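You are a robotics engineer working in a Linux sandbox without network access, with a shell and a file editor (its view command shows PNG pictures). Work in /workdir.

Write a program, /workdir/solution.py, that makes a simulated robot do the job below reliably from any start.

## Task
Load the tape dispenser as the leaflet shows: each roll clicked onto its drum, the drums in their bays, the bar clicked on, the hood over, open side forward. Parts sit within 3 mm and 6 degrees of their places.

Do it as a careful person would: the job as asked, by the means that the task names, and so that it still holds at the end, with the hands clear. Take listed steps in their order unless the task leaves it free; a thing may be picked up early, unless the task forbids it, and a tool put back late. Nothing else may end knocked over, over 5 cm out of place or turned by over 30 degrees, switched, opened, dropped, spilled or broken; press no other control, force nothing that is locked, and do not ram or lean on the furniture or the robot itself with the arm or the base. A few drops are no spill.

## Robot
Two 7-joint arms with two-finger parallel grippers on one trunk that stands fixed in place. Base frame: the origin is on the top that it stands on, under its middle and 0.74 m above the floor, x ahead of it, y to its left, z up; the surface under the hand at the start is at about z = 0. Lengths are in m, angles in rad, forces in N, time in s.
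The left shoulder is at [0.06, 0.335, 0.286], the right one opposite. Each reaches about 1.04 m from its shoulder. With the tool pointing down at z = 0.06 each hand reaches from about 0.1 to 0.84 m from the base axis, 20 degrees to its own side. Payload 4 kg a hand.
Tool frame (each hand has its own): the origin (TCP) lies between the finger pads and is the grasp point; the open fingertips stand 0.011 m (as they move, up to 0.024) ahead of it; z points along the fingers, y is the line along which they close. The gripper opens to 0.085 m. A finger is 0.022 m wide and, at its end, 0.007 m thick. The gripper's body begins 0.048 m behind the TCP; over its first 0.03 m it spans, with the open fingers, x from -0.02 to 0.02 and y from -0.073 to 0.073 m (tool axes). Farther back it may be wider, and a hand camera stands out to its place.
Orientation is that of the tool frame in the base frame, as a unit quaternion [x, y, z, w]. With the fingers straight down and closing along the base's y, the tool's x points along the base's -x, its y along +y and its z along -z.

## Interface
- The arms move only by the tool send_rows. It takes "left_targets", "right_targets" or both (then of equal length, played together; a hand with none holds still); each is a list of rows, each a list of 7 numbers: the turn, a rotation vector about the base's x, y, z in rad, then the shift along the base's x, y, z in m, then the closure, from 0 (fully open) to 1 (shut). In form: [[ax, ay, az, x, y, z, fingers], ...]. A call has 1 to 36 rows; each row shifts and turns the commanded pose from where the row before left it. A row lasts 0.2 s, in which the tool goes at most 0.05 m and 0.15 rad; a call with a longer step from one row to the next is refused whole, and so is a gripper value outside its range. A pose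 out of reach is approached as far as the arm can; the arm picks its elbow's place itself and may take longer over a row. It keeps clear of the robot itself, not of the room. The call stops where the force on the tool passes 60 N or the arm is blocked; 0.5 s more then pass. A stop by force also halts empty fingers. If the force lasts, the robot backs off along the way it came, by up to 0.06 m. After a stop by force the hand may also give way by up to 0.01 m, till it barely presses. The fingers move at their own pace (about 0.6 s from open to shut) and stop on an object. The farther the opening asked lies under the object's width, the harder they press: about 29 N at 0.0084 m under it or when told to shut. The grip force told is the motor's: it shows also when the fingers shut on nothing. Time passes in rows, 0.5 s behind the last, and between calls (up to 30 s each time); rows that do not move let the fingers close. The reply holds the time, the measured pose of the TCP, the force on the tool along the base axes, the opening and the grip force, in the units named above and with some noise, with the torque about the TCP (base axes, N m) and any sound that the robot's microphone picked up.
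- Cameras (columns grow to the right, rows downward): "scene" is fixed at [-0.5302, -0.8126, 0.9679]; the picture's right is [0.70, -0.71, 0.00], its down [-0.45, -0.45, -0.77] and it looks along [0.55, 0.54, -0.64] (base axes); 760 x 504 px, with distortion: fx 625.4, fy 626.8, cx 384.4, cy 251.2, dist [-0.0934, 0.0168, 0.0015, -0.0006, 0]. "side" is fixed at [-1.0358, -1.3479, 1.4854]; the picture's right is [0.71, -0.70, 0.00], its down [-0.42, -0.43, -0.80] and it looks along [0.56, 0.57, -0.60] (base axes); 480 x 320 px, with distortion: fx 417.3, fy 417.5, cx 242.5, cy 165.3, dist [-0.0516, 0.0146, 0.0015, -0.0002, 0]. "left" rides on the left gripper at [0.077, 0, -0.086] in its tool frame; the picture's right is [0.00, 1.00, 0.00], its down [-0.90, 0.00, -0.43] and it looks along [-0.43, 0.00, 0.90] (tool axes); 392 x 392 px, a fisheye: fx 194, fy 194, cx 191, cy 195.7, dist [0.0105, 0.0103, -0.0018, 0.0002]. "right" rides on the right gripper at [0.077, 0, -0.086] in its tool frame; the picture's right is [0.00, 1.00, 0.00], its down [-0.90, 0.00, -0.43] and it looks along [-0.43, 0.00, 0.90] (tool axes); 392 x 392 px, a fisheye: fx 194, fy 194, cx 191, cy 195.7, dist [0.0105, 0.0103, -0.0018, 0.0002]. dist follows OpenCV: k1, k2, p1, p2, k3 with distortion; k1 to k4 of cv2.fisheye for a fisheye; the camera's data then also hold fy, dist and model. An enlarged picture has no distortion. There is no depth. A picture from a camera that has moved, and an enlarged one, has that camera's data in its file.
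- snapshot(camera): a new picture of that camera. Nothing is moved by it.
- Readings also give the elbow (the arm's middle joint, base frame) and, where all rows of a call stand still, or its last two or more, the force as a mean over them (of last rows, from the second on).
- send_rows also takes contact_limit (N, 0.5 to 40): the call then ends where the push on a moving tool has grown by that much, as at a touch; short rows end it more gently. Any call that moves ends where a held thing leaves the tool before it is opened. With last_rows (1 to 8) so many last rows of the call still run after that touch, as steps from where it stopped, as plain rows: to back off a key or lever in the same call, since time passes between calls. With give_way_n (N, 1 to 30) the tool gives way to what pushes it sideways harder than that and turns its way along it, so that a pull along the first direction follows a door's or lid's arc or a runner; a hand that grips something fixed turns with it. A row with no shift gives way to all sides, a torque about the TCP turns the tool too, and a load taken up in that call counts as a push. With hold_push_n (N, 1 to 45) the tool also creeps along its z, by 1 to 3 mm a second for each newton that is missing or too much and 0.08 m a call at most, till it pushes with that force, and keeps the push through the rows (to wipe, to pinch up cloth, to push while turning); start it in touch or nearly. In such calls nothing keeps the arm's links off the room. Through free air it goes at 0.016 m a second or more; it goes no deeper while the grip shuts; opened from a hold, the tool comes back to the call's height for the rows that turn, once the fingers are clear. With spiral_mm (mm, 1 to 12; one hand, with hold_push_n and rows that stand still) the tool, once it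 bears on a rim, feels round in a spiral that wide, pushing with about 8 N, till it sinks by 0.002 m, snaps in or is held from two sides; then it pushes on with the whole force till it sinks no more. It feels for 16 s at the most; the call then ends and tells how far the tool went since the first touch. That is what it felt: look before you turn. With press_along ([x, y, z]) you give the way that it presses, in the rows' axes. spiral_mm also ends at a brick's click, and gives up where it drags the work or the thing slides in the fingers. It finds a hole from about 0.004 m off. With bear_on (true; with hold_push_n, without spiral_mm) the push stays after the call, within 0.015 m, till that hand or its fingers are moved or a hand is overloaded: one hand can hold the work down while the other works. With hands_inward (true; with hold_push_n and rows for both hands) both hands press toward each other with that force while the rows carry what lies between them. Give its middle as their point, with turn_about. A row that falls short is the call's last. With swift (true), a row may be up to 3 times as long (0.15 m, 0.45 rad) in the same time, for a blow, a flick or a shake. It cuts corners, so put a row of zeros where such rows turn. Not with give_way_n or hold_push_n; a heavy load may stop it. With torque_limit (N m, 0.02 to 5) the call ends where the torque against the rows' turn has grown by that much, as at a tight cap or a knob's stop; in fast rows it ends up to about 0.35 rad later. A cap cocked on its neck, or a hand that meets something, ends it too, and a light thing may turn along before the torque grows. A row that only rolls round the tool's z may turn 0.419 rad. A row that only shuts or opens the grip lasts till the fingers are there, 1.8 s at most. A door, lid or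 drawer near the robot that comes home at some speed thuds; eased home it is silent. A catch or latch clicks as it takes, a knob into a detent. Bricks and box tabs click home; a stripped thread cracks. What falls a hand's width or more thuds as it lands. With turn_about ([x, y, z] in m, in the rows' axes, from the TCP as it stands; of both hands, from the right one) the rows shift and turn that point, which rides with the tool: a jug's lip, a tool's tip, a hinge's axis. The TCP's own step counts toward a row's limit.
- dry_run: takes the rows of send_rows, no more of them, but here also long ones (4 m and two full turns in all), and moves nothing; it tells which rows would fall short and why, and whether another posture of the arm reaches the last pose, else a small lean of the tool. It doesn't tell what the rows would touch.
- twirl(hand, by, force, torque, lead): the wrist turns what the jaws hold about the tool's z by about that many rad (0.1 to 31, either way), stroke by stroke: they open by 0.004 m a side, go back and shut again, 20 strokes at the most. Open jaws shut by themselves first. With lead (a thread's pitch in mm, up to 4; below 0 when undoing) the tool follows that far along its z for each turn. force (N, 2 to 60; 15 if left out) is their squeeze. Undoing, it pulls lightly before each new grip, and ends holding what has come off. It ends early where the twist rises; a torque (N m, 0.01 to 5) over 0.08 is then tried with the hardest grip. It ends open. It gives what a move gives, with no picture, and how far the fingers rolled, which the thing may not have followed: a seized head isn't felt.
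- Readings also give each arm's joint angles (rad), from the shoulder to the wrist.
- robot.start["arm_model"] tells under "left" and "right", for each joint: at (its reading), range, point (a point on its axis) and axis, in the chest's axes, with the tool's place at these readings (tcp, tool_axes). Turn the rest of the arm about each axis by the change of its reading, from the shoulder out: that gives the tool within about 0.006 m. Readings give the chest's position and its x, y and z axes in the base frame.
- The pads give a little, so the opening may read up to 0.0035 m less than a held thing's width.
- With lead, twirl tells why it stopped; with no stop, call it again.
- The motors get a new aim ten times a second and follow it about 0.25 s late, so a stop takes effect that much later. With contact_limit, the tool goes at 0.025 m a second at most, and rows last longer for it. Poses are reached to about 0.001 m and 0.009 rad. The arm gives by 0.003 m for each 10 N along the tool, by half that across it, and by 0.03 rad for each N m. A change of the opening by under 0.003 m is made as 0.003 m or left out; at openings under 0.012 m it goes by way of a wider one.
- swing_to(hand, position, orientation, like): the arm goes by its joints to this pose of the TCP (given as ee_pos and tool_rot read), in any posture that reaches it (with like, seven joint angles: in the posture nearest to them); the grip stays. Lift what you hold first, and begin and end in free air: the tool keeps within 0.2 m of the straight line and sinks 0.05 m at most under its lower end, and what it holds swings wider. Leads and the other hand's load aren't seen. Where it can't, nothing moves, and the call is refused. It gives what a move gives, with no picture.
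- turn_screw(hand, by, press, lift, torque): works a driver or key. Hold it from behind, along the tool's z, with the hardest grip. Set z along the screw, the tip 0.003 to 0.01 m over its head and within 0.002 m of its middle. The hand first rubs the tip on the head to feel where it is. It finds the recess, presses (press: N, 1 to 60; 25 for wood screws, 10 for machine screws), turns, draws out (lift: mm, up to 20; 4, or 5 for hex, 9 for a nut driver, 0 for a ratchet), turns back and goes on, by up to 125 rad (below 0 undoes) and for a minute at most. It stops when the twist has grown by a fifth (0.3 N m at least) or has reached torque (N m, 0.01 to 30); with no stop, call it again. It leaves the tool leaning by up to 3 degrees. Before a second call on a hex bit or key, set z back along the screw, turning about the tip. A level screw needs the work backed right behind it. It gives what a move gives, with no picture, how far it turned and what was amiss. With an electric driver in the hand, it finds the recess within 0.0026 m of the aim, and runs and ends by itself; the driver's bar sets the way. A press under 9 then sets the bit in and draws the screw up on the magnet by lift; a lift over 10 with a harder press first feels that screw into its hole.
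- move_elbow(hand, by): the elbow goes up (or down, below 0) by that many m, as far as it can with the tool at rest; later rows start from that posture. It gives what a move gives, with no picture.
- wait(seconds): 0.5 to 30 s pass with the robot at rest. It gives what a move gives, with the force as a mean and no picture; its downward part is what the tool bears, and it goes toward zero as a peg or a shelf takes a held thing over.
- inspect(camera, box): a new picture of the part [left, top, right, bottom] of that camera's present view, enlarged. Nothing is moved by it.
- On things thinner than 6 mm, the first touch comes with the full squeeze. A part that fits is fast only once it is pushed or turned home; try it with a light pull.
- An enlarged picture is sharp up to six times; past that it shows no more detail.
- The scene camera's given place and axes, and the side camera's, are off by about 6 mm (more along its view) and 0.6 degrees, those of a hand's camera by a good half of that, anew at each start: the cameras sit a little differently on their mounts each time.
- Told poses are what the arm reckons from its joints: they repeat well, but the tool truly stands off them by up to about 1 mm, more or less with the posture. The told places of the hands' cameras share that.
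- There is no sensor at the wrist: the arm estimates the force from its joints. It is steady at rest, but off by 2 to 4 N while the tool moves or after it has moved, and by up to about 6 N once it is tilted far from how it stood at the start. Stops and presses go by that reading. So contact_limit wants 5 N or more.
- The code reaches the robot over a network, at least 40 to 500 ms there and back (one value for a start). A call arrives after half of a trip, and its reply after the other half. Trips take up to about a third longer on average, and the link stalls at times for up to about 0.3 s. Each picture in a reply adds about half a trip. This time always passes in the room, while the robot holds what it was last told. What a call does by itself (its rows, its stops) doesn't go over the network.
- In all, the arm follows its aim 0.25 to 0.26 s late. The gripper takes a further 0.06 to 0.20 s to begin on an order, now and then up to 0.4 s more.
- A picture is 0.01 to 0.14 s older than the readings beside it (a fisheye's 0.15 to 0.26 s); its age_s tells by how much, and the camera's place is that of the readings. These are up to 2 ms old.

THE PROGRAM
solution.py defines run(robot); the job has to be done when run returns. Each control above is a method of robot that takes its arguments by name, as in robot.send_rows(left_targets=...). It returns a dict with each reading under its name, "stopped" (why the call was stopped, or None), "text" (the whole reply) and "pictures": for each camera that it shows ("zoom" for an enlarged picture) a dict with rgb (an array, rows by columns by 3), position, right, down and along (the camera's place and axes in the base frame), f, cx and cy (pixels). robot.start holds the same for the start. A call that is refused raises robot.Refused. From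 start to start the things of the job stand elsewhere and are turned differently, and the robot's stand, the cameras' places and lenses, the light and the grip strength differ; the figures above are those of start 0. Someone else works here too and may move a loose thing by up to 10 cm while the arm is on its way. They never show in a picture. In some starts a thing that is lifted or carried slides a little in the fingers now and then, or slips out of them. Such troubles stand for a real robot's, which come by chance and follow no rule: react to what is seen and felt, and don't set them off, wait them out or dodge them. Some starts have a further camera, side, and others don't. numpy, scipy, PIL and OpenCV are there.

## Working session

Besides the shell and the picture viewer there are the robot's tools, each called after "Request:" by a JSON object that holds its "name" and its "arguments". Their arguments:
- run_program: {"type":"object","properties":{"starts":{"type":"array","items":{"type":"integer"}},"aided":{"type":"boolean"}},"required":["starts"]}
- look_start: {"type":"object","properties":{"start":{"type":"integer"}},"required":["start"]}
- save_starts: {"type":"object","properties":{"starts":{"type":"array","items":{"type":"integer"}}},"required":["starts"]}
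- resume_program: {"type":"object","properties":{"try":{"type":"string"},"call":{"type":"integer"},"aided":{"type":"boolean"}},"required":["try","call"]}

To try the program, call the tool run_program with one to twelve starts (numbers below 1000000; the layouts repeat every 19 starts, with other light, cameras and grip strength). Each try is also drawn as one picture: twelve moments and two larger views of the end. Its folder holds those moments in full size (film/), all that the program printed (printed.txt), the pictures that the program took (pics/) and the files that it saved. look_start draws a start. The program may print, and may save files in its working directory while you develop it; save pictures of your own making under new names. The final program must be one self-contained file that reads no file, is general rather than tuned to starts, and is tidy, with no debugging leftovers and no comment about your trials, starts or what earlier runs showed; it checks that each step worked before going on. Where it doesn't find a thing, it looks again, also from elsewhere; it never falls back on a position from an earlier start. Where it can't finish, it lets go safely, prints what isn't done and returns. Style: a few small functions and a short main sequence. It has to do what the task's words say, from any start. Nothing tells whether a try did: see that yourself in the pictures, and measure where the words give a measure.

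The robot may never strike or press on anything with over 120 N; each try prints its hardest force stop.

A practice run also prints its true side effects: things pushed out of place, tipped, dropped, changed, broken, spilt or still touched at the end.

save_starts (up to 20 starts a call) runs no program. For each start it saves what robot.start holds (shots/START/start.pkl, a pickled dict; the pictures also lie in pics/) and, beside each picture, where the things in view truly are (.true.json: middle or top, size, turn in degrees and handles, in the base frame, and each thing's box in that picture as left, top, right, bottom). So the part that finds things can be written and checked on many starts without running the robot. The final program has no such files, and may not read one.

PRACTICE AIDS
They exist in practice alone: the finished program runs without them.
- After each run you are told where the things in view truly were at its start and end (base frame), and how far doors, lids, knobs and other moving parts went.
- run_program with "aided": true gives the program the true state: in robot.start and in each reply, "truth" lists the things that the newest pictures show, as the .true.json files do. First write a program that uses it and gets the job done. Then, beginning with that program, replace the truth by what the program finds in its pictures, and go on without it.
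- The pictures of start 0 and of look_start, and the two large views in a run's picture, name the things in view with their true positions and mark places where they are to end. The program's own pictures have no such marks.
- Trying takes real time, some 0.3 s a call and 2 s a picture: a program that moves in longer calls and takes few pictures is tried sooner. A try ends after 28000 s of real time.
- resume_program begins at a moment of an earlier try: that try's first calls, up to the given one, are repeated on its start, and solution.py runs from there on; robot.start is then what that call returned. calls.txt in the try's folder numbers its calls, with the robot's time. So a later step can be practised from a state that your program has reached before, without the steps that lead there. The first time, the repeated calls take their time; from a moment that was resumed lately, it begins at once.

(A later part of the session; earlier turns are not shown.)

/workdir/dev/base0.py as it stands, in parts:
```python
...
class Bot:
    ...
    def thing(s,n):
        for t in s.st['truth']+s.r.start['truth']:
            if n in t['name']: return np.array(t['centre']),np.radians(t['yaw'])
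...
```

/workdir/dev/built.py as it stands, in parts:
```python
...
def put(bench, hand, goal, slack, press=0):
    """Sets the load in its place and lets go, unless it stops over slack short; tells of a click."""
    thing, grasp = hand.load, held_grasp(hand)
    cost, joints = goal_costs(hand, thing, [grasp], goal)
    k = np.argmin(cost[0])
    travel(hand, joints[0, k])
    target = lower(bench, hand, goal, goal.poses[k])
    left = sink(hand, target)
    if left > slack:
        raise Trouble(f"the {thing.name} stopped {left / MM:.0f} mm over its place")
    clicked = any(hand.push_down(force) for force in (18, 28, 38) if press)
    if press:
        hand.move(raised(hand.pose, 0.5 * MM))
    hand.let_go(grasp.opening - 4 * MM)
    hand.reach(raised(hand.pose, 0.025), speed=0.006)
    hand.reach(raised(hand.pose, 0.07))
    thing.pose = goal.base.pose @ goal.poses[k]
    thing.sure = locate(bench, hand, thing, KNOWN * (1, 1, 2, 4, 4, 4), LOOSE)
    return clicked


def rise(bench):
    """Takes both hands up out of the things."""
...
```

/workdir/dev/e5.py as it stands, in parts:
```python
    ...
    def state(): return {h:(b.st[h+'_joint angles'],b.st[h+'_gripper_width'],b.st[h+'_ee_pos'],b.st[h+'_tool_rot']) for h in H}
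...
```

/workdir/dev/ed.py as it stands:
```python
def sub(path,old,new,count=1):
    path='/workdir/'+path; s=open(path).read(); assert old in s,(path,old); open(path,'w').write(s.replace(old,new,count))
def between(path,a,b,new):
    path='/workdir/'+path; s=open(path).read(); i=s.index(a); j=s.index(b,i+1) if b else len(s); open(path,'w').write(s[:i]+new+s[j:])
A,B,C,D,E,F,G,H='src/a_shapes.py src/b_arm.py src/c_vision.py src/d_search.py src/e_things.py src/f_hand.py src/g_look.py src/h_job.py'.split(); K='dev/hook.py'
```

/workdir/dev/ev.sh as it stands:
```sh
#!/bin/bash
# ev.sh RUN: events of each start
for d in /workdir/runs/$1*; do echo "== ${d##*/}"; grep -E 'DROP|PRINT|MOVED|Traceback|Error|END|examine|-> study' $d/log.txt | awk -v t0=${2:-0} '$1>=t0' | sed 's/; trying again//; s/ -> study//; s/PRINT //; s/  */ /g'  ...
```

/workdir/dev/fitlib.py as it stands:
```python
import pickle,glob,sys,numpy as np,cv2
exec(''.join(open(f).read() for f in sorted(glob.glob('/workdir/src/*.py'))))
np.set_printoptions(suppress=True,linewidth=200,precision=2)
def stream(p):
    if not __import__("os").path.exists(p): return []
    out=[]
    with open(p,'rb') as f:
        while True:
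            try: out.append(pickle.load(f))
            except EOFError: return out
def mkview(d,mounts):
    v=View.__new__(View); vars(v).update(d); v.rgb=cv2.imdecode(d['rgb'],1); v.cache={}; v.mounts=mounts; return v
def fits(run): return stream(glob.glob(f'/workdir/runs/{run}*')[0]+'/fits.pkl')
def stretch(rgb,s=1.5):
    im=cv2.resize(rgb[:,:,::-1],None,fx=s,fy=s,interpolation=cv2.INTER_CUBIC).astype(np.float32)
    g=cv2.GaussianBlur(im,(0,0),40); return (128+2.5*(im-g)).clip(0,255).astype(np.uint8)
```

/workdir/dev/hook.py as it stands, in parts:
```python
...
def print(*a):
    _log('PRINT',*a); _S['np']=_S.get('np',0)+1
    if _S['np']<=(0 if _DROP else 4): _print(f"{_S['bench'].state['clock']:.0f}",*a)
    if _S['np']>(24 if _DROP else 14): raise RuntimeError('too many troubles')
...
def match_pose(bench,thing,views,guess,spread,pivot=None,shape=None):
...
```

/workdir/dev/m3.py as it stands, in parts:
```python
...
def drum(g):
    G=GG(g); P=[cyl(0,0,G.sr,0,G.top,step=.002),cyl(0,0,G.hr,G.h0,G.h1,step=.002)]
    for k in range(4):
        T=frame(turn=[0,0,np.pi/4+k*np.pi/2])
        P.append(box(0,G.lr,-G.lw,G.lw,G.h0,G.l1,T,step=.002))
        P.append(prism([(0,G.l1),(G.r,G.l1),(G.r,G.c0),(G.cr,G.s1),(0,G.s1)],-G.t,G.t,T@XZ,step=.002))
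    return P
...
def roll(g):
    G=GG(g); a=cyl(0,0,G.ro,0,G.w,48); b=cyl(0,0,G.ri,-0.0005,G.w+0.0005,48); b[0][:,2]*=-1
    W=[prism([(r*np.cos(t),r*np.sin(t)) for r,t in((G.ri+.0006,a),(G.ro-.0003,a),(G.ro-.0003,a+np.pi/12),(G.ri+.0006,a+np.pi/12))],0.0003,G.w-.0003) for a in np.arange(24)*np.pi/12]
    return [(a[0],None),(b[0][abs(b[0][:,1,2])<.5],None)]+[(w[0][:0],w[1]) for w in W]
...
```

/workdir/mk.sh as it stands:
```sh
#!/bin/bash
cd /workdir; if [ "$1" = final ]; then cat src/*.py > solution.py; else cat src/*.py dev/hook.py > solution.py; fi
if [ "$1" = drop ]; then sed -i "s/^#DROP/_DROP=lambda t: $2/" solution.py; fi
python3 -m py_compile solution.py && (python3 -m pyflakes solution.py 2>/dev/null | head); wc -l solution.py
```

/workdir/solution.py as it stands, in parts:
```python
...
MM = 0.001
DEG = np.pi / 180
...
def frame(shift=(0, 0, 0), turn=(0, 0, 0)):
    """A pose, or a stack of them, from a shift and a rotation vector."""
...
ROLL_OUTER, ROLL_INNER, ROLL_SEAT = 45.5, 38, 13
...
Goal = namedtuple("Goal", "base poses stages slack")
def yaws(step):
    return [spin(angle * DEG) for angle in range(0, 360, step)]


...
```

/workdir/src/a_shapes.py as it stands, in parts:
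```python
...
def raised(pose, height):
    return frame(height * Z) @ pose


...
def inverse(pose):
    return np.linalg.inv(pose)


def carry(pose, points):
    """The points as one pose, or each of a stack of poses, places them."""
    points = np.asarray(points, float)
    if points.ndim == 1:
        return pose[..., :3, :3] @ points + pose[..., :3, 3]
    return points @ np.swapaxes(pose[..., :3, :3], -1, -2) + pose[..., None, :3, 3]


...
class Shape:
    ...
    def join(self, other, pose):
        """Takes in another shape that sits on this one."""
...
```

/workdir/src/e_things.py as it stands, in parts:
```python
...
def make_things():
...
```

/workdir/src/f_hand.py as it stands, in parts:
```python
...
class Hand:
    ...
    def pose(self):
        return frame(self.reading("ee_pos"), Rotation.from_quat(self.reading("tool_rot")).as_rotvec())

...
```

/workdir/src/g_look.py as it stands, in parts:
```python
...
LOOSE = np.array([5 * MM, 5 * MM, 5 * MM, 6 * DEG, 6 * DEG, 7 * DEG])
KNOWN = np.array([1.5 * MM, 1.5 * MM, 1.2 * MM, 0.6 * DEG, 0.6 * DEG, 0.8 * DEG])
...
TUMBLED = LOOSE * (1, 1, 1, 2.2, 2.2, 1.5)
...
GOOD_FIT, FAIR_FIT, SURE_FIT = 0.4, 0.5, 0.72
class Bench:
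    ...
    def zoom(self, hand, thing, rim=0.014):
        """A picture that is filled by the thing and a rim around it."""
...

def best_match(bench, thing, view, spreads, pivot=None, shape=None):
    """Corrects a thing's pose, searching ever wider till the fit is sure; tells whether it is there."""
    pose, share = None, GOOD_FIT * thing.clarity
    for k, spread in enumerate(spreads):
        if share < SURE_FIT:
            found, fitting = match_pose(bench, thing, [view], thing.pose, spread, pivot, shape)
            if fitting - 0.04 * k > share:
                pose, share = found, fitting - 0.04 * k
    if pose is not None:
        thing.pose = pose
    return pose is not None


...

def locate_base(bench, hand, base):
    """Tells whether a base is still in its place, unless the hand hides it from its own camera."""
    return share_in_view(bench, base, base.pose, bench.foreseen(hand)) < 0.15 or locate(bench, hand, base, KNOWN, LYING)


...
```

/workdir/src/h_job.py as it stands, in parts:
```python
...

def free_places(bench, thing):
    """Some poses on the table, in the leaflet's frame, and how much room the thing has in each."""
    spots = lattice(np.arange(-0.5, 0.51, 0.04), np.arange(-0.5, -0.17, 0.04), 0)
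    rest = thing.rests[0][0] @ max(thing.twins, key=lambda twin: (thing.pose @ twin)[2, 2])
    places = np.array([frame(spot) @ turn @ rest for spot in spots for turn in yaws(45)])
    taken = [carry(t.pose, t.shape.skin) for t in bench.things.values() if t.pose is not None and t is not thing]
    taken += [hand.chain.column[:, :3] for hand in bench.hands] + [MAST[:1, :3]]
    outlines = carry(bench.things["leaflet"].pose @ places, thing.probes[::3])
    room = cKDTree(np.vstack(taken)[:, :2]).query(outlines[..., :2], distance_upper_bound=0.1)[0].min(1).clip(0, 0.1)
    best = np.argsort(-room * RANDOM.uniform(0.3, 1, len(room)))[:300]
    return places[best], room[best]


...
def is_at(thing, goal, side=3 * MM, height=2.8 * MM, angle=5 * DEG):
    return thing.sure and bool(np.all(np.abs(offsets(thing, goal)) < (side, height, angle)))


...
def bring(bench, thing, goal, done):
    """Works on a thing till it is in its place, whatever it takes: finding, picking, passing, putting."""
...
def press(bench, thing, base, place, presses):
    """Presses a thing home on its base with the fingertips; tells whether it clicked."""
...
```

```bash
cd /workdir; cat > /tmp/e1.py <<'EOF'
exec(open('/workdir/dev/ed.py').read())
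between(H,'    places = [frame((ROLL_SEAT + width / 4)','    if not press(bench, roll','''    places = [frame((ROLL_SEAT + width - 4) * MM * Z) @ turn @ twin for turn in yaws(15) for twin in roll.twins]
    goal = Goal(drum, places, (0.095, 0.012), 4 * MM)
    bring(bench, roll, goal, lambda: is_at(roll, goal, 8 * MM, width * MM, 13 * DEG))
''')
EOF
python3 /tmp/e1.py; grep -n "thing.middle\[2\] / 2" src/h_job.py; grep -n "soft" runs/027_start20/solution.py | head -20;  grep -n "goal = Goal(drum" -B1 runs/027_start20/solution.py
```

```text
240:    thing.pose = raised(goal.base.pose @ goal.poses[k], (MM - thing.middle[2] / 2) * thing.soft)
770:    def __init__(self, name, shape, rests, grasps=(), mark=None, soft=False, pinched=None):
772:        self.mark, self.soft, self.pinched = mark, soft, pinched
804:                         soft=True),
911:        if thing.soft:
1162:    The pose varies in the axes of the pivot. A seventh value lets a soft ring flatten in the grip.
1217:    if thing.soft:
1280:              for other in bench.things.values() if other.soft and thing.soft and other is not thing]
1400:    values = least_squares(misses, np.zeros(12), loss="soft_l1", f_scale=0.1).x
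1484:    return cost + 5 * thing.soft * off_diagonal(goal.base, tools), joints
1685:    thing.pose = raised(goal.base.pose @ goal.poses[k], (10 * MM - 2 * thing.middle[2]) * thing.soft)
1794:        cost += [grasp.cost for grasp in presses] + 0.3 * thing.soft * off_diagonal(base, tools)
1795:        cost += 15 * thing.soft * np.abs(tools[:, :2, 1] @ np.cross(Z, thing.pose[:3, 2])[:2])
1854:              and not t.soft]
1875-    ends = (frame(mouth * MM * Z), frame((mouth + width) * MM * Z, np.pi * X))
1876:    goal = Goal(drum, [turn @ end for turn in yaws(15) for end in ends], (0.1, 0.016), 4 * MM)
```

```bash
cd /workdir; sed -i 's/(MM - thing.middle\[2\] \/ 2) \* thing.soft)/(5 * MM - 2 * thing.middle[2]) * thing.soft)/' src/h_job.py; cat > dev/cockfit.py <<'EOF'
exec(open('/workdir/dev/fitlib.py').read())
import re
class Bn(Bench):
    def __init__(s): s.things=make_things()
b=Bn(); cases=[]
for d in sorted(glob.glob('/workdir/runs/02[2-9]_*')):
    L=open(d+'/log.txt').read().split('\n'); F=None
    for i,l in enumerate(L):
        m=re.search(r' put (\d+) mm roll',l)
        if not m: continue
        after=[];sunk=0
        for k in L[i+1:i+60]:
            if '-> sink' in k: sunk+=1
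            n=re.search(r'fit#(\d+)',k)
            if n and 'roll' in k and sunk>=2: after.append(int(n.group(1)))
            if 'PRINT' in k: break
            if 'offsets' in k:
                if after and (float(k.split()[-1])>4 or len(after)>1):
                    F=F or {f['n']:f for f in stream(d+'/fits.pkl')}; cases.append((d[-11:],F[after[0]]))
                break
print(len(cases))
S0=KNOWN*(1,1,2,4,4,4)
for name,sp in dict(now=(S0,LOOSE,TUMBLED,TUMBLED),wide=(S0,LOOSE,TUMBLED,TUMBLED*(1,1,3,1,1,1)),wide2=(S0,TUMBLED,TUMBLED*(1,1,2.5,1,1,1),TUMBLED*(1,1,2.5,1,1,1))).items():
    bad=[]
    for d,f in cases:
        for n,p in f['things'].items(): b.things[n].pose=p
        t=b.things[f['name']]; w=2*t.middle[2]; drum=b.things[{12:'yellow',24:'red',36:'blue'}[round(w*1000/12)*12]+' drum']
        v=mkview(f['views'][-1],f['mounts']); g=f['guess']; g=raised(g,(ROLL_SEAT+1)*MM+w/2-carry(inverse(drum.pose),carry(g,t.middle))[2])
        for rep in range(3):
            t.pose=g; ok=best_match(b,t,v,sp); tilt=np.degrees(np.arccos(abs(t.pose[2,2]))); tt=min(f['truth']['tilt'],180-f['truth']['tilt'])
            if abs(tilt-tt)>3 or not ok: bad.append(f'{d}:{f["name"][:2]} {ok} {tilt:.0f}/{tt}')
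    print(name,len(bad),bad)
EOF
python3 dev/cockfit.py
```

```text
20
now 7 ['/022_start1:24 True 1/16', '/022_start1:24 True 1/16', '027_start26:36 True 6/18', '027_start26:36 True 26/18', '029_start32:36 False 0/18', '029_start32:36 True 15/18', '029_start45:24 True 3/11']
wide 3 ['/022_start1:24 True 1/16', '029_start45:24 True 3/11', '029_start45:24 True 3/11']
wide2 3 ['027_start20:36 True 23/16', '029_start45:24 True 2/11', '029_start45:24 True 3/11']
```

```bash
cd /workdir; cat > /tmp/e1.py <<'EOF'
exec(open('/workdir/dev/ed.py').read())
between(G,'def best_match(','def locate_base(','''def best_match(bench, thing, view, spreads, pivot=None, shape=None, heights=(0,)):
    """Corrects a thing's pose, searching ever wider till the fit is sure; tells whether it is there."""
    pose, share = None, GOOD_FIT * thing.clarity
    for (k, spread), height in itertools.product(enumerate(spreads), heights):
        if share < SURE_FIT:
            found, fitting = match_pose(bench, thing, [view], raised(thing.pose, height), spread, pivot, shape)
            if fitting - 0.04 * k > share:
                pose, share = found, fitting - 0.04 * k
    if pose is not None:
        thing.pose = pose
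    return pose is not None


def locate(bench, hand, thing, *spreads, heights=(0,)):
    return best_match(bench, thing, bench.zoom(hand, thing), spreads, heights=heights)


''')
between(H,'    thing.pose = raised(goal.base.pose @ goal.poses[k], (5','def free_places(','''    thing.pose = goal.base.pose @ goal.poses[k]
    falls = (5 * MM - 2 * thing.middle[2], -5 * MM) if thing.soft else (0,)
    thing.sure = locate(bench, hand, thing, KNOWN * (1, 1, 2, 4, 4, 4), LOOSE, TUMBLED, TUMBLED, heights=falls)


''')
sub('dev/cockfit.py',"t.pose=g; ok=best_match(b,t,v,sp)","t.pose=g; ok=best_match(b,t,v,sp,heights=(0,w-.010))")
EOF
python3 /tmp/e1.py; python3 dev/cockfit.py; ./mk.sh
```

```text
20
now 4 ['/022_start1:24 True 1/16', '029_start45:24 True 5/11', '029_start45:24 True 5/11', '029_start45:24 True 2/11']
wide 3 ['029_start45:24 True 5/11', '029_start45:24 True 5/11', '029_start45:24 True 2/11']
wide2 3 ['/022_start1:24 True 1/16', '029_start45:24 True 5/11', '029_start45:24 True 3/11']
2027 solution.py
```

Request:
{"name": "run_program", "arguments": {"starts": [38,40,41,42,43,44,46,47], "aided": true}}

```text
start 38: the program ran to its end; ended at 855 s after 451 calls; force stops 0; side effects: none; picture: runs/033_start38/film.png
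truly, at the start (base frame, m): bench tape dispenser middle [0.244, -0.004, 0.042], turned 168.0 degrees; yellow drum middle [0.416, 0.412, 0.023], turned -105.0 degrees; red drum middle [0.389, 0.314, 0.029], turned -105.0 degrees; blue drum middle [0.362, 0.216, 0.035], turned -105.0 degrees; clear dust hood middle [0.394, -0.315, 0.068], turned -96.0 degrees; narrow tape roll middle [0.22, 0.457, 0.006], turned -78.0 degrees; medium tape roll middle [0.194, 0.219, 0.012], turned 33.0 degrees; wide tape roll middle [0.167, -0.235, 0.018], turned -107.0 degrees; tape rest bar middle [0.168, -0.464, 0.006], turned -44.0 degrees; leaflet middle [0.603, 0.048, 0.133], turned -93.0 degrees; loading board middle [0.389, 0.314, 0.007], turned -105.0 degrees
truly, at the end (base frame, m): bench tape dispenser middle [0.244, -0.004, 0.042], turned 168.0 degrees; yellow drum middle [0.299, -0.033, 0.07], turned -103.0 degrees; red drum middle [0.252, -0.023, 0.07], turned -102.0 degrees; blue drum middle [0.193, -0.01, 0.07], turned -102.0 degrees; clear dust hood middle [0.24, -0.021, 0.082], turned 168.0 degrees; narrow tape roll middle [0.299, -0.033, 0.07], turned -103.0 degrees; medium tape roll middle [0.252, -0.023, 0.07], turned 71.0 degrees; wide tape roll middle [0.193, -0.01, 0.07], turned -102.0 degrees; tape rest bar middle [0.259, 0.064, 0.058], turned 168.0 degrees; leaflet middle [0.603, 0.048, 0.133], turned -93.0 degrees; loading board middle [0.389, 0.314, 0.007], turned -105.0 degrees
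228 the fingers missed the 12 mm roll; trying again
troubles 1

start 40: the program ran to its end; ended at 841 s after 487 calls; force stops 0; side effects: none; picture: runs/033_start40/film.png
truly, at the start (base frame, m): bench tape dispenser middle [0.219, 0.279, 0.042], turned 94.0 degrees; yellow drum middle [0.494, 0.554, 0.019], turned -147.0 degrees; red drum middle [0.252, 0.596, 0.025], turned 95.0 degrees; blue drum middle [0.355, 0.488, 0.035], turned -90.0 degrees; clear dust hood middle [0.378, 0.025, 0.068], turned -79.0 degrees; narrow tape roll middle [0.134, 0.745, 0.006], turned -12.0 degrees; medium tape roll middle [0.15, 0.551, 0.012], turned -4.0 degrees; wide tape roll middle [0.164, 0.054, 0.018], turned 166.0 degrees; tape rest bar middle [0.163, -0.072, 0.006], turned -161.0 degrees; loading board middle [0.355, 0.59, 0.007], turned -90.0 degrees; leaflet middle [0.562, 0.256, 0.133], turned -90.0 degrees
truly, at the end (base frame, m): bench tape dispenser middle [0.219, 0.279, 0.042], turned 94.0 degrees; yellow drum middle [0.207, 0.218, 0.07], turned 4.0 degrees; red drum middle [0.204, 0.266, 0.07], turned 4.0 degrees; blue drum middle [0.2, 0.326, 0.07], turned 4.0 degrees; clear dust hood middle [0.202, 0.278, 0.082], turned 94.0 degrees; narrow tape roll middle [0.207, 0.218, 0.07], turned -176.0 degrees; medium tape roll middle [0.204, 0.266, 0.07], turned -176.0 degrees; wide tape roll middle [0.2, 0.326, 0.07], turned -176.0 degrees; tape rest bar middle [0.288, 0.284, 0.058], turned 94.0 degrees; leaflet middle [0.562, 0.256, 0.133], turned -90.0 degrees; loading board middle [0.354, 0.591, 0.007], turned -89.0 degrees
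troubles 0

start 41: the program ran to its end; ended at 773 s after 446 calls; force stops 0; side effects: none; picture: runs/033_start41/film.png
truly, at the start (base frame, m): bench tape dispenser middle [0.246, -0.205, 0.042], turned -79.0 degrees; yellow drum middle [0.355, 0.239, 0.023], turned -82.0 degrees; red drum middle [0.37, 0.138, 0.029], turned -82.0 degrees; blue drum middle [0.427, -0.085, 0.031], turned 48.0 degrees; clear dust hood middle [0.392, -0.478, 0.068], turned -117.0 degrees; narrow tape roll middle [0.22, 0.224, 0.006], turned -69.0 degrees; medium tape roll middle [0.152, 0.004, 0.012], turned 93.0 degrees; wide tape roll middle [0.133, -0.47, 0.018], turned -164.0 degrees; tape rest bar middle [0.144, -0.625, 0.006], turned 22.0 degrees; leaflet middle [0.608, -0.202, 0.133], turned -88.0 degrees; loading board middle [0.37, 0.138, 0.007], turned -82.0 degrees
truly, at the end (base frame, m): bench tape dispenser middle [0.246, -0.205, 0.042], turned -79.0 degrees; yellow drum middle [0.25, -0.143, 0.07], turned -169.0 degrees; red drum middle [0.26, -0.19, 0.07], turned 11.0 degrees; blue drum middle [0.271, -0.249, 0.07], turned 10.0 degrees; clear dust hood middle [0.261, -0.202, 0.082], turned -79.0 degrees; narrow tape roll middle [0.25, -0.143, 0.07], turned -169.0 degrees; medium tape roll middle [0.26, -0.19, 0.07], turned -169.0 degrees; wide tape roll middle [0.271, -0.249, 0.07], turned -170.0 degrees; tape rest bar middle [0.177, -0.218, 0.058], turned -79.0 degrees; leaflet middle [0.608, -0.202, 0.133], turned -88.0 degrees; loading board middle [0.37, 0.139, 0.007], turned -81.0 degrees
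troubles 0

start 42: the program ran to its end; ended at 1115 s after 548 calls; force stops 0; side effects: none; picture: runs/033_start42/film.png
truly, at the start (base frame, m): bench tape dispenser middle [0.218, 0.026, 0.042], turned -173.0 degrees; yellow drum middle [0.417, 0.477, 0.023], turned -103.0 degrees; red drum middle [0.407, 0.097, 0.025], turned 72.0 degrees; blue drum middle [0.372, 0.278, 0.035], turned -103.0 degrees; clear dust hood middle [0.515, -0.193, 0.068], turned -6.0 degrees; narrow tape roll middle [0.21, 0.484, 0.006], turned 10.0 degrees; medium tape roll middle [0.188, 0.287, 0.012], turned -94.0 degrees; wide tape roll middle [0.156, -0.173, 0.018], turned -42.0 degrees; tape rest bar middle [0.297, -0.373, 0.006], turned -142.0 degrees; leaflet middle [0.6, 0.102, 0.133], turned -94.0 degrees; loading board middle [0.394, 0.378, 0.007], turned -103.0 degrees
truly, at the end (base frame, m): bench tape dispenser middle [0.218, 0.026, 0.042], turned -173.0 degrees; yellow drum middle [0.28, 0.018, 0.07], turned -83.0 degrees; red drum middle [0.232, 0.013, 0.07], turned -83.0 degrees; blue drum middle [0.173, 0.005, 0.07], turned 98.0 degrees; clear dust hood middle [0.221, 0.011, 0.082], turned -173.0 degrees; narrow tape roll middle [0.28, 0.018, 0.07], turned 97.0 degrees; medium tape roll middle [0.232, 0.013, 0.07], turned -83.0 degrees; wide tape roll middle [0.173, 0.005, 0.07], turned 98.0 degrees; tape rest bar middle [0.209, 0.096, 0.058], turned 7.0 degrees; loading board middle [0.393, 0.377, 0.007], turned -102.0 degrees; leaflet middle [0.6, 0.102, 0.133], turned -94.0 degrees
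376 the red drum slipped out; trying again
912 the bar slipped out; trying again
troubles 2

start 43: the program ran to its end; ended at 833 s after 446 calls; force stops 0; side effects: none; picture: runs/033_start43/film.png
truly, at the start (base frame, m): bench tape dispenser middle [0.261, -0.228, 0.042], turned 11.0 degrees; yellow drum middle [0.409, 0.193, 0.023], turned -100.0 degrees; red drum middle [0.252, 0.114, 0.025], turned -168.0 degrees; blue drum middle [0.374, -0.008, 0.035], turned -100.0 degrees; clear dust hood middle [0.385, -0.472, 0.068], turned -59.0 degrees; narrow tape roll middle [0.128, 0.124, 0.006], turned 105.0 degrees; medium tape roll middle [0.144, -0.009, 0.012], turned -156.0 degrees; wide tape roll middle [0.084, -0.471, 0.018], turned 128.0 degrees; tape rest bar middle [0.219, -0.681, 0.006], turned 127.0 degrees; loading board middle [0.391, 0.092, 0.007], turned -100.0 degrees; leaflet middle [0.605, -0.277, 0.133], turned -88.0 degrees
truly, at the end (base frame, m): bench tape dispenser middle [0.261, -0.228, 0.042], turned 11.0 degrees; yellow drum middle [0.2, -0.223, 0.07], turned -79.0 degrees; red drum middle [0.247, -0.215, 0.07], turned 101.0 degrees; blue drum middle [0.305, -0.203, 0.07], turned 101.0 degrees; clear dust hood middle [0.259, -0.213, 0.082], turned 11.0 degrees; narrow tape roll middle [0.2, -0.223, 0.07], turned 101.0 degrees; medium tape roll middle [0.247, -0.215, 0.07], turned 101.0 degrees; wide tape roll middle [0.305, -0.203, 0.07], turned 101.0 degrees; tape rest bar middle [0.275, -0.297, 0.058], turned -169.0 degrees; leaflet middle [0.605, -0.277, 0.133], turned -88.0 degrees; loading board middle [0.391, 0.092, 0.007], turned -100.0 degrees
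troubles 0

start 44: the program ran to its end; ended at 937 s after 546 calls; force stops 0; side effects: none; picture: runs/033_start44/film.png
truly, at the start (base frame, m): bench tape dispenser middle [0.268, -0.247, 0.042], turned 3.0 degrees; yellow drum middle [0.305, 0.142, 0.023], turned -90.0 degrees; red drum middle [0.501, 0.05, 0.025], turned 175.0 degrees; blue drum middle [0.305, -0.062, 0.035], turned -90.0 degrees; clear dust hood middle [0.299, -0.52, 0.068], turned -88.0 degrees; narrow tape roll middle [0.071, 0.208, 0.006], turned 2.0 degrees; medium tape roll middle [-0.003, -0.153, 0.012], turned -111.0 degrees; wide tape roll middle [0.105, -0.45, 0.018], turned -68.0 degrees; tape rest bar middle [0.111, -0.627, 0.006], turned -116.0 degrees; leaflet middle [0.528, -0.241, 0.133], turned -85.0 degrees; loading board middle [0.305, 0.04, 0.007], turned -90.0 degrees; sealed tape carton middle [0.56, 0.28, 0.055], turned -84.0 degrees
truly, at the end (base frame, m): bench tape dispenser middle [0.268, -0.247, 0.042], turned 3.0 degrees; yellow drum middle [0.207, -0.233, 0.07], turned 93.0 degrees; red drum middle [0.255, -0.231, 0.07], turned 93.0 degrees; blue drum middle [0.315, -0.229, 0.07], turned 92.0 degrees; clear dust hood middle [0.268, -0.231, 0.082], turned 3.0 degrees; narrow tape roll middle [0.207, -0.233, 0.07], turned -87.0 degrees; medium tape roll middle [0.255, -0.231, 0.07], turned -87.0 degrees; wide tape roll middle [0.315, -0.229, 0.07], turned 92.0 degrees; tape rest bar middle [0.271, -0.317, 0.058], turned 3.0 degrees; leaflet middle [0.528, -0.241, 0.133], turned -85.0 degrees; loading board middle [0.299, 0.033, 0.007], turned -91.0 degrees; sealed tape carton middle [0.56, 0.28, 0.055], turned -84.0 degrees
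troubles 0

start 46: the program ran to its end; ended at 1049 s after 607 calls; force stops 0; side effects: none; picture: runs/033_start46/film.png
truly, at the start (base frame, m): bench tape dispenser middle [0.321, -0.28, 0.042], turned 176.0 degrees; yellow drum middle [0.396, 0.127, 0.023], turned -90.0 degrees; red drum middle [0.397, 0.025, 0.029], turned -90.0 degrees; blue drum middle [0.397, -0.077, 0.035], turned -90.0 degrees; clear dust hood middle [0.369, -0.561, 0.068], turned -5.0 degrees; narrow tape roll middle [0.121, 0.1, 0.006], turned -51.0 degrees; medium tape roll middle [0.238, -0.073, 0.012], turned 120.0 degrees; wide tape roll middle [0.157, -0.468, 0.018], turned 29.0 degrees; tape rest bar middle [0.172, -0.734, 0.006], turned -130.0 degrees; leaflet middle [0.599, -0.306, 0.133], turned -89.0 degrees; loading board middle [0.397, 0.025, 0.007], turned -90.0 degrees; sealed tape carton middle [0.61, 0.23, 0.055], turned -84.0 degrees
truly, at the end (base frame, m): bench tape dispenser middle [0.321, -0.28, 0.042], turned 176.0 degrees; yellow drum middle [0.38, -0.3, 0.07], turned 86.0 degrees; red drum middle [0.332, -0.297, 0.07], turned 86.0 degrees; blue drum middle [0.272, -0.293, 0.07], turned 85.0 degrees; clear dust hood middle [0.32, -0.295, 0.082], turned 176.0 degrees; narrow tape roll middle [0.38, -0.3, 0.07], turned 86.0 degrees; medium tape roll middle [0.332, -0.297, 0.07], turned -94.0 degrees; wide tape roll middle [0.272, -0.293, 0.07], turned 85.0 degrees; tape rest bar middle [0.326, -0.21, 0.058], turned -4.0 degrees; leaflet middle [0.599, -0.306, 0.133], turned -89.0 degrees; loading board middle [0.391, 0.029, 0.007], turned -92.0 degrees
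591 the 36 mm roll slipped out; trying again
604 the right hand was held up; trying again
644 the blue drum isn't where it was; trying again
719 the loaded blue drum slipped out; trying again
troubles 5

start 47: the program ran to its end; ended at 2014 s after 1044 calls; force stops 0; side effects: none; picture: runs/033_start47/film.png
truly, at the start (base frame, m): bench tape dispenser middle [0.355, 0.132, 0.042], turned 179.0 degrees; yellow drum middle [0.355, 0.492, 0.023], turned -90.0 degrees; red drum middle [0.523, 0.401, 0.025], turned -57.0 degrees; blue drum middle [0.246, 0.343, 0.031], turned -116.0 degrees; clear dust hood middle [0.351, -0.086, 0.068], turned -91.0 degrees; narrow tape roll middle [0.128, 0.521, 0.006], turned -116.0 degrees; medium tape roll middle [0.094, 0.168, 0.012], turned 132.0 degrees; wide tape roll middle [0.126, -0.036, 0.018], turned 99.0 degrees; tape rest bar middle [0.253, -0.294, 0.006], turned -48.0 degrees; leaflet middle [0.598, 0.071, 0.133], turned -90.0 degrees; loading board middle [0.355, 0.39, 0.007], turned -90.0 degrees; sealed tape carton middle [0.61, 0.63, 0.055], turned -84.0 degrees
truly, at the end (base frame, m): bench tape dispenser middle [0.355, 0.132, 0.042], turned 179.0 degrees; yellow drum middle [0.415, 0.115, 0.07], turned -91.0 degrees; red drum middle [0.366, 0.116, 0.07], turned 88.0 degrees; blue drum middle [0.306, 0.117, 0.07], turned -91.0 degrees; clear dust hood middle [0.354, 0.116, 0.082], turned 179.0 degrees; narrow tape roll middle [0.415, 0.115, 0.07], turned -91.0 degrees; medium tape roll middle [0.366, 0.116, 0.07], turned -92.0 degrees; wide tape roll middle [0.306, 0.117, 0.07], turned 89.0 degrees; tape rest bar middle [0.357, 0.202, 0.058], turned -1.0 degrees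; leaflet middle [0.598, 0.071, 0.133], turned -90.0 degrees; loading board middle [0.351, 0.398, 0.007], turned -88.0 degrees
469 the red drum isn't where it was; trying again
635 the red drum has fallen over; beginning the step anew
1407 the red drum wouldn't go into its place; beginning the step anew
troubles 3
```

```bash
cd /workdir; python3 dev/rollstat.py 033 | grep -v '^ *12.* 0\..deg$'; dev/ev.sh 033_start4[467] | cut -c1-120
```

```text
033_start38
    24r 0deg sq2.5 mis0.6 z-1 xy0.5 8.5/2.7 -> dz-19.4 0.4deg
    36l 0deg sq1.5 mis1.6 z-2 xy0.6 8.5/0.9 -> dz-31.9 0.2deg
033_start40
    24l 15deg sq3.7 mis1.7 z-1 xy0.7 8.9/3.5 -> dz-20.2 0.4deg
    36l 0deg sq2.4 mis1.2 z-1 xy0.3 8.4/2.3 -> dz-32.4 0.2deg
033_start41
    24l 0deg sq2.5 mis0.7 z-1 xy0.4 8.3/2.6 -> dz-18.6 0.9deg
    36r 30deg sq1.1 mis1.3 z-1 xy0.3 None -> dz-32.1 0.1deg
033_start42
    24l 30deg sq3.7 mis1.6 z-0 xy0.6 9.1/3.7 -> dz-7.7 15.7deg <<<
    24l 15deg sq1.5 mis1.4 z-1 xy0.4 9.1/1.0 -> dz-19.3 0.1deg
    36l 0deg sq2.0 mis0.9 z-0 xy0.6 8.4/1.5 -> dz-31.6 0.3deg
033_start43
    24l 0deg sq2.6 mis1.0 z-0 xy0.5 8.5/2.5 -> dz-20.3 0.5deg
    36r 30deg sq2.1 mis1.8 z-1 xy0.5 10.4/1.8 -> dz-8.0 11.2deg <<<
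033_start44
    24l 0deg sq2.3 mis0.9 z-0 xy0.2 8.5/2.4 -> dz-9.7 18.0deg <<<
    24l 15deg sq16.9 mis2.2 z-2 xy0.7 8.5/17.6 -> dz-10.6 17.3deg <<<
    24l 14deg sq1.4 mis0.1 z-1 xy1.1 9.2/1.2 -> dz-20.7 0.6deg
    36r 30deg sq2.5 mis1.3 z-0 xy1.5 9.7/2.7 -> dz-32.0 0.4deg
033_start46
    24l 0deg sq2.5 mis1.5 z-1 xy0.3 8.4/2.3 -> dz-10.6 19.4deg <<<
    24l 15deg sq1.2 mis0.9 z-1 xy0.8 9.7/0.9 -> dz-19.7 0.7deg
    36r 15deg sq2.6 mis1.4 z-0 xy0.4 9.1/3.1 -> dz-15.1 30.7deg <<<
    36 TROUBLE
    36 TROUBLE
    36l 15deg sq1.2 mis1.0 z-1 xy0.2 9.1/1.5 -> dz-31.5 0.4deg
033_start47
    24l 30deg sq3.0 mis2.0 z-1 xy0.1 9.6/2.8 -> dz-9.5 15.7deg <<<
    24 TROUBLE
    24l 1deg sq1.3 mis0.5 z-1 xy1.2 8.4/1.9 -> dz-20.1 0.1deg
    36l 16deg sq3.8 mis1.6 z-0 xy0.3 9.2/3.3 -> dz-7.4 13.2deg <<<
    36l 14deg sq2.3 mis0.8 z-1 xy0.2 9.2/1.9 -> dz-31.9 0.1deg
== 033_start44

 449.8 MOVED loading board [-4. -2. 0.]
 524.2 MOVED loading board [ 2. -5. 0.]
 527.2 MOVED loading board [-3. 0. 0.]
 936.6 END cpu 126.863899773
== 033_start46

 375.6 MOVED loading board [-3. 2. 0.]
 567.6 MOVED loading board [-3. 3. 0.]
 590.6 the 36 mm roll slipped out T
 603.8 the right hand was held up
 624.3 MOVED loading board [0. 2. 0.]
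 643.7 the blue drum isn't where it was T
 719.2 the loaded blue drum slipped out
 739.5 examine loaded blue drum [ 0.39 -0.07 0.03] T
 862.8 the fingers missed the bar F
 904.6 examine bar [ 0.2 -0.81 0.01] T
 1049.1 END cpu 169.906362219
== 033_start47

 468.8 the red drum isn't where it was F
 506.2 examine red drum [0.1 0.54 0.1 ] F
 530.0 examine red drum [0.08 0.62 0.07] F
 608.1 examine red drum [-0.02 0.69 0.03] T
 634.9 the red drum has fallen over; beginning the step anew
 1407.3 the red drum wouldn't go into its place; beginning the step anew
 1766.3 MOVED loading board [-2. 3. 0.]
 1768.1 MOVED loading board [-1. 3. 0.]
 1770.7 MOVED loading board [-2. 0. 0.]
 2014.1 END cpu 490.284590847
```

```bash
cd /workdir; python3 dev/rollstat.py '02[2-7]' 029 033 | awk '/start/{d=substr($1,1,3);next} /TROUBLE/{next} {w=substr($1,1,2); if(w==12)next; sq=substr($3,3)+0; g=(d=="029")?"deep":(d=="033")?"shallow":"mid"; b=(sq<=1.5)?"a<=1.5":(sq<=2.05)?"b<=2.0":(sq<=2.55)?"c<=2.5":(sq<=4)?"d<=4":"e hard"; n[g" "b]++; if($0~/<<</)c[g" "b]++} END{for(k in n)print k, c[k]+0"/"n[k]}' | sort; grep -n -m3 -A12 'hold off' runs/033_start44/log.txt | cut -c1-110 | head -40; sed -n 200,204p runs/033_start44/calls.txt | cut -c1-300
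```

```text
deep a<=1.5 2/4
deep b<=2.0 2/3
deep c<=2.5 1/2
deep d<=4 2/6
deep e hard 1/1
mid a<=1.5 2/13
mid b<=2.0 0/13
mid c<=2.5 3/13
mid d<=4 4/14
mid e hard 2/2
shallow a<=1.5 0/7
shallow b<=2.0 0/1
shallow c<=2.5 3/8
shallow d<=4 4/6
shallow e hard 1/1
129:  202.4   hold off [-0.   -0.19 -0.76] [ 1.37  0.76 -0.08  1.8  -0.4   0.52 -1.6 ]
130-  206.4   width right 8.5/3.5 -> 13.1/0.0
131-  209.2   width right 8.7/1.2 -> 13.6/0.1
132-  214.6 put 12 mm roll right
133-  214.6 travel right [ 0.91  0.7   0.    1.41 -0.22  1.21 -0.82] [0.31 0.1  0.15] 15deg
134-  222.4 locate_load 8.5 3.7
135-  222.4   fit#45 12 mm roll r1 share 0.78 d [-3.92 -0.25 -1.33] 1.4deg err [-1.91  0.31 -0.35] tilt 0.5/1 
136-  222.4   fit#46 yellow drum r1 share 0.88 d [-1.89  1.18  2.29] 0.3deg err [-0.88  0.48  0.6 ] tilt 0.1/0
137-  223.7 sink off [-0.01 -0.06 79.38] [-0.07  0.52  0.05]
138-  230.9  -> sink True off [-0.61 -0.26 -0.02] [ 0.04 -0.52  0.15] F [-1.1, -1.2, -0.5]
139-  230.9 locate_load 8.5 2.9
140-  230.9   fit#47 12 mm roll r1 share 0.75 d [ 0.09  0.13 -0.57] 0.4deg err [-2.29  0.37 -1.01] tilt 0.5/1 
141-  230.9   fit#48 yellow drum r1 share 0.72 d [0.19 0.04 0.77] 0.3deg err [-0.69  0.52  1.37] tilt 0.1/0 ya
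--
161:  263.2   hold off [-0.49 -0.08  0.43] [ 1.1   0.8   0.01  1.51 -0.01  0.84 -1.09]
162-  264.2   width right 28.3/0.0 -> 9.9/38.1
163-  267.8 hand_over right
164-  267.8 travel right [ 0.94  0.17 -0.    1.92 -0.1   0.9   0.51] [0.27 0.   0.24] 10deg
165-  277.7 locate_load 9.9 38.1
166-  277.7   fit#54 loaded yellow drum r1 share 0.73 d [-0.84  0.16 -0.11] 0.2deg err [-1.46 -0.59  1.38] til
167-  285.9   fit#55 loaded yellow drum l1 share 0.82 d [ 0.89 -0.9  -1.58] 0.7deg err [-0.56 -1.49 -0.1 ] til
168-  287.6   fit#56 loaded yellow drum l1 share 0.76 d [ 0.83 -0.56 -1.3 ] 0.9deg err [-0.62 -1.15  0.18] til
169:  290.3   hold off [0.3  0.1  0.49] [-0.09  0.8  -0.06  2.24 -1.15  1.41 -1.74]
170-  291.5   width left 26.0/0.1 -> 10.3/37.5
171-  292.5   width right 9.9/37.9 -> 29.7/0.0
172-  294.2 put loaded yellow drum left
173-  294.2 travel left [ 1.27  0.5   0.    1.47 -0.08  0.93  0.29] [ 0.21 -0.22  0.23] 15deg
174-  309.9 locate_load 9.9 37.9
175-  309.9   fit#57 loaded yellow drum* l1 share 0.72 d [-0.94 -3.45 -0.  ] 4.9deg err [-0.32 -0.86 -1.23] ti
176-  309.9   fit#58 dispenser l1 share 0.66 d [ 1.04 -1.73 -1.38] 0.3deg err [ 0.07 -1.23 -0.68] tilt 0.1/0 y
177-  309.9   fit#59 dispenser l1 share 0.67 d [ 1.07 -1.76 -1.65] 0.3deg err [ 0.11 -1.26 -0.95] tilt 0.1/0 y
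178-  313.2 sink off [-0.5   0.03 85.7 ] [ 0.05 -0.22  0.17]
179-  320.8  -> sink True off [-0.4  -0.27 -1.8 ] [0.2  0.26 0.13] F [-0.9, -0.3, -0.6]
180-  320.8 locate_load 9.9 37.8
181-  320.8   fit#60 loaded yellow drum* l1 share 0.75 d [-0.1   0.02  0.  ] 0.5deg err [-0.34 -1.03 -1.58] ti
200 383.3 s send_rows
201 384.5 s send_rows
202 386.3 s send_rows
203 387.5 s send_rows
204 387.6 s inspect
```

```bash
cd /workdir; cat > dev/grips.py <<'EOF'
import glob,re,sys,pickle,numpy as np
def load(p):
    f=open(p,'rb'); o=[]
    while True:
        try: o.append(pickle.load(f))
        except EOFError: return o
for d in sorted(sum([glob.glob('/workdir/runs/'+p+'_*') for p in sys.argv[1:]],[])):
    L=open(d+'/log.txt').read().split('\n'); S=load(d+'/state.pkl')[1:]; out=[]
    for i,l in enumerate(L):
        m=re.search(r' pick (\d+) mm roll',l)
        if not m: continue
        j=next((j for j in range(i+1,min(i+14,len(L))) if 'hold off' in L[j]),None)
        if j is None: continue
        t0=float(L[j].split()[0]); forces=[]; k=j+1
        while 'put ' not in L[k] and 'PRINT' not in L[k] and 'set_down' not in L[k] and 'hand_over' not in L[k]:
            if ' width' in L[k]: forces.append(L[k].split()[3])
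            k+=1
        t1=float(L[k].split()[0]); fin=next(('/'.join(x.split()[-2:]) for x in L[k:k+8] if 'locate_load' in x),'?')
        A=np.array([[h[0] for h in s['hands']] for s in S if t0-.05<=s['clock']<=t1]); h=np.ptp(A,axis=0).argmax()
        a=[x*1000 for n,x in enumerate(A[:,h]) if n and A[n-1,h]-x>.0045 and x<.012]
        a=[x for x in a if x<11.5]
        out.append(m.group(1)+': '+' '.join(f'{x:.2f}>{f}' for x,f in zip(a,forces+['('+fin+')'])))
    print(d[-7:],' | '.join(out))
EOF
python3 dev/grips.py 033 029 | cut -c1-520
```

```text
start32 12: 8.00>(?) | 12: 8.00>(8.8/1.5) | 24: 8.00>9.6/6.2 9.00>9.9/3.4 9.30>(9.9/1.8) | 24: 8.00>8.3/0.7 7.75>(8.3/3.4) | 36: 8.00>8.3/3.8 8.20>(8.3/2.9) | 36: 8.00>8.0/19.1 7.68>8.3/5.3 7.88>8.3/16.8 8.08>(9.1/0.8)
start33 12: 8.00>8.0/3.0 7.65>8.4/0.9 7.85>8.4/0.6 7.65>(8.0/3.4) | 24: 8.00>8.8/0.6 7.73>(8.4/2.7) | 36: 8.00>(8.4/2.1)
start35 12: 8.00>8.4/3.2 8.20>(8.4/2.4) | 24: 8.00>(8.4/1.6) | 36: 8.00>(8.4/2.8)
start36 12: 8.00>(8.1/1.0) | 24: 8.00>8.5/19.0 8.20>9.2/0.7 7.95>8.5/20.5 8.15>8.5/19.1 8.35>9.2/0.7 8.10>(8.9/2.7) | 36: 8.00>8.1/18.4 8.20>(8.9/1.5)
start39 12: 8.00>8.4/3.1 7.60>(8.4/2.5) | 24: 8.00>8.4/0.8 7.77>8.4/4.3 7.97>8.4/1.0 7.80>8.4/4.5 8.00>(8.4/1.5) | 36: 8.00>8.4/4.3 8.20>8.8/0.7 7.95>8.4/3.5 8.15>8.8/0.6 7.88>(8.4/3.0)
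start45 12: 8.00>(8.0/2.5) | 24: 8.00>8.5/3.6 8.20>(8.5/2.8) | 24: 8.00>8.8/5.4 8.20>8.5/16.8 8.40>8.5/16.5 8.60>9.5/0.7 8.35>8.5/16.0 8.55>8.5/15.5 8.75>8.5/15.0 8.95>10.0/0.9 8.75>8.8/13.4 8.95>8.8/14.7 8.65>(?) | 24: 8.00>9.5/5.2 8.90>10.0/4.1 9.40>(10.0/2.2) | 24: 8.00>(8.5/2.3) | 24: 8.00>8.5/18.5 8.20>8.5/17.1 8.40>8.5/16.5 8.60>9.5/0.7 8.35>8.5/16.8 8.55>9.5/0.6 8.28>8.5/16.5 8.48>8.5/16.1 8.68>8.5/16.4 8.38>(8.5/16.9) | 24: 8.00>8.5/3.4 8.20>8.5/1.1 8.05>8.5/3.3 8.25>(8.8/1.5)
start38 12: 8.00>(?) | 12: 8.00>(8.5/0.8) | 24: 8.00>(8.5/2.9) | 36: 8.00>8.5/3.8 8.20>8.5/0.9 8.00>8.5/4.1 8.20>(8.5/1.4)
start40 12: 8.00>8.4/2.8 8.20>(8.4/1.9) | 24: 8.00>8.9/3.5 8.30>9.2/4.1 8.60>8.4/14.4 8.18>9.2/4.3 8.38>(8.9/2.6) | 36: 8.00>8.4/3.3 8.20>(8.4/2.3)
start41 12: 8.00>8.8/1.3 7.90>8.3/4.9 8.10>8.8/0.8 7.88>(8.3/3.1) | 24: 8.00>(8.3/2.4) | 36: 8.00>10.0/8.0 9.40>10.4/3.8 9.80>(10.4/2.1)
start42 12: 8.00>(8.4/1.6) | 24: 8.00>9.1/5.7 8.50>9.1/5.5 8.70>9.1/4.5 8.90>9.1/4.8 8.48>9.1/3.9 8.68>(9.1/3.5) | 24: 8.00>9.1/3.0 8.50>8.7/4.1 8.70>9.1/0.8 8.48>(9.1/2.4) | 36: 8.00>7.6/19.5 8.20>(8.4/2.1)
start43 12: 8.00>(8.5/1.8) | 24: 8.00>8.5/3.0 8.20>8.8/0.7 7.95>(8.5/2.4) | 36: 8.00>10.1/7.9 9.50>10.1/4.1 9.70>(10.4/1.2)
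start44 12: 8.00>8.5/3.5 8.20>8.7/1.2 8.08>(8.5/3.7) | 24: 8.00>(8.5/2.6) | 24: 8.00>8.5/19.3 8.20>8.5/17.4 8.40>8.5/17.1 8.60>8.5/16.9 8.80>9.7/0.7 8.55>8.5/15.5 8.75>8.7/16.8 8.95>8.5/16.6 8.58>9.7/0.6 8.78>(8.5/16.7) | 24: 8.00>8.5/19.6 8.20>8.7/4.9 8.40>8.5/17.7 8.60>9.2/0.6 8.33>(9.2/1.8) | 36: 8.00>9.2/6.5 8.60>9.2/4.6 8.80>9.7/3.8 9.10>(9.7/2.8)
start46 12: 8.00>8.4/3.7 8.20>(8.4/2.8) | 24: 8.00>(8.4/2.5) | 24: 8.00>8.4/16.7 8.20>8.7/4.6 8.40>8.4/14.6 8.60>8.4/14.5 8.80>8.7/4.2 8.40>8.4/14.4 8.60>8.4/13.9 8.80>(9.7/0.9) | 36: 8.00>8.7/16.5 8.20>9.1/4.6 8.50>9.1/3.6 8.70>9.1/3.4 8.90>(9.1/3.1) | 36: 8.00>9.1/15.8 8.50>9.7/13.1 9.10>10.4/3.4 9.80>(9.7/0.1) | 36: 8.00>8.7/4.3 8.20>8.4/16.6 8.40>9.1/1.1 8.25>(9.1/2.3)
start47 12: 8.00>8.4/3.3 8.20>8.8/0.8 7.98>8.4/3.9 8.18>8.8/0.6 7.90>(8.4/3.1) | 24: 8.00>9.2/7.3 8.60>9.2/4.8 8.80>9.2/4.0 9.00>9.6/3.9 9.20>(9.6/3.6) | 24: 8.00>8.8/1.2 7.88>8.4/3.3 8.08>(8.4/3.3) | 24: 8.00>(8.4/1.7) | 36: 8.00>9.2/6.2 8.60>9.2/5.3 8.80>9.2/5.0 8.43>9.2/4.3 8.62>9.2/3.9 8.83>9.2/4.6 9.03>9.2/4.4 8.63>(9.2/3.7) | 36: 8.00>9.2/4.2 8.60>9.2/4.0 8.80>9.2/5.2 8.40>8.8/18.0 8.60>(9.2/2.4)
```

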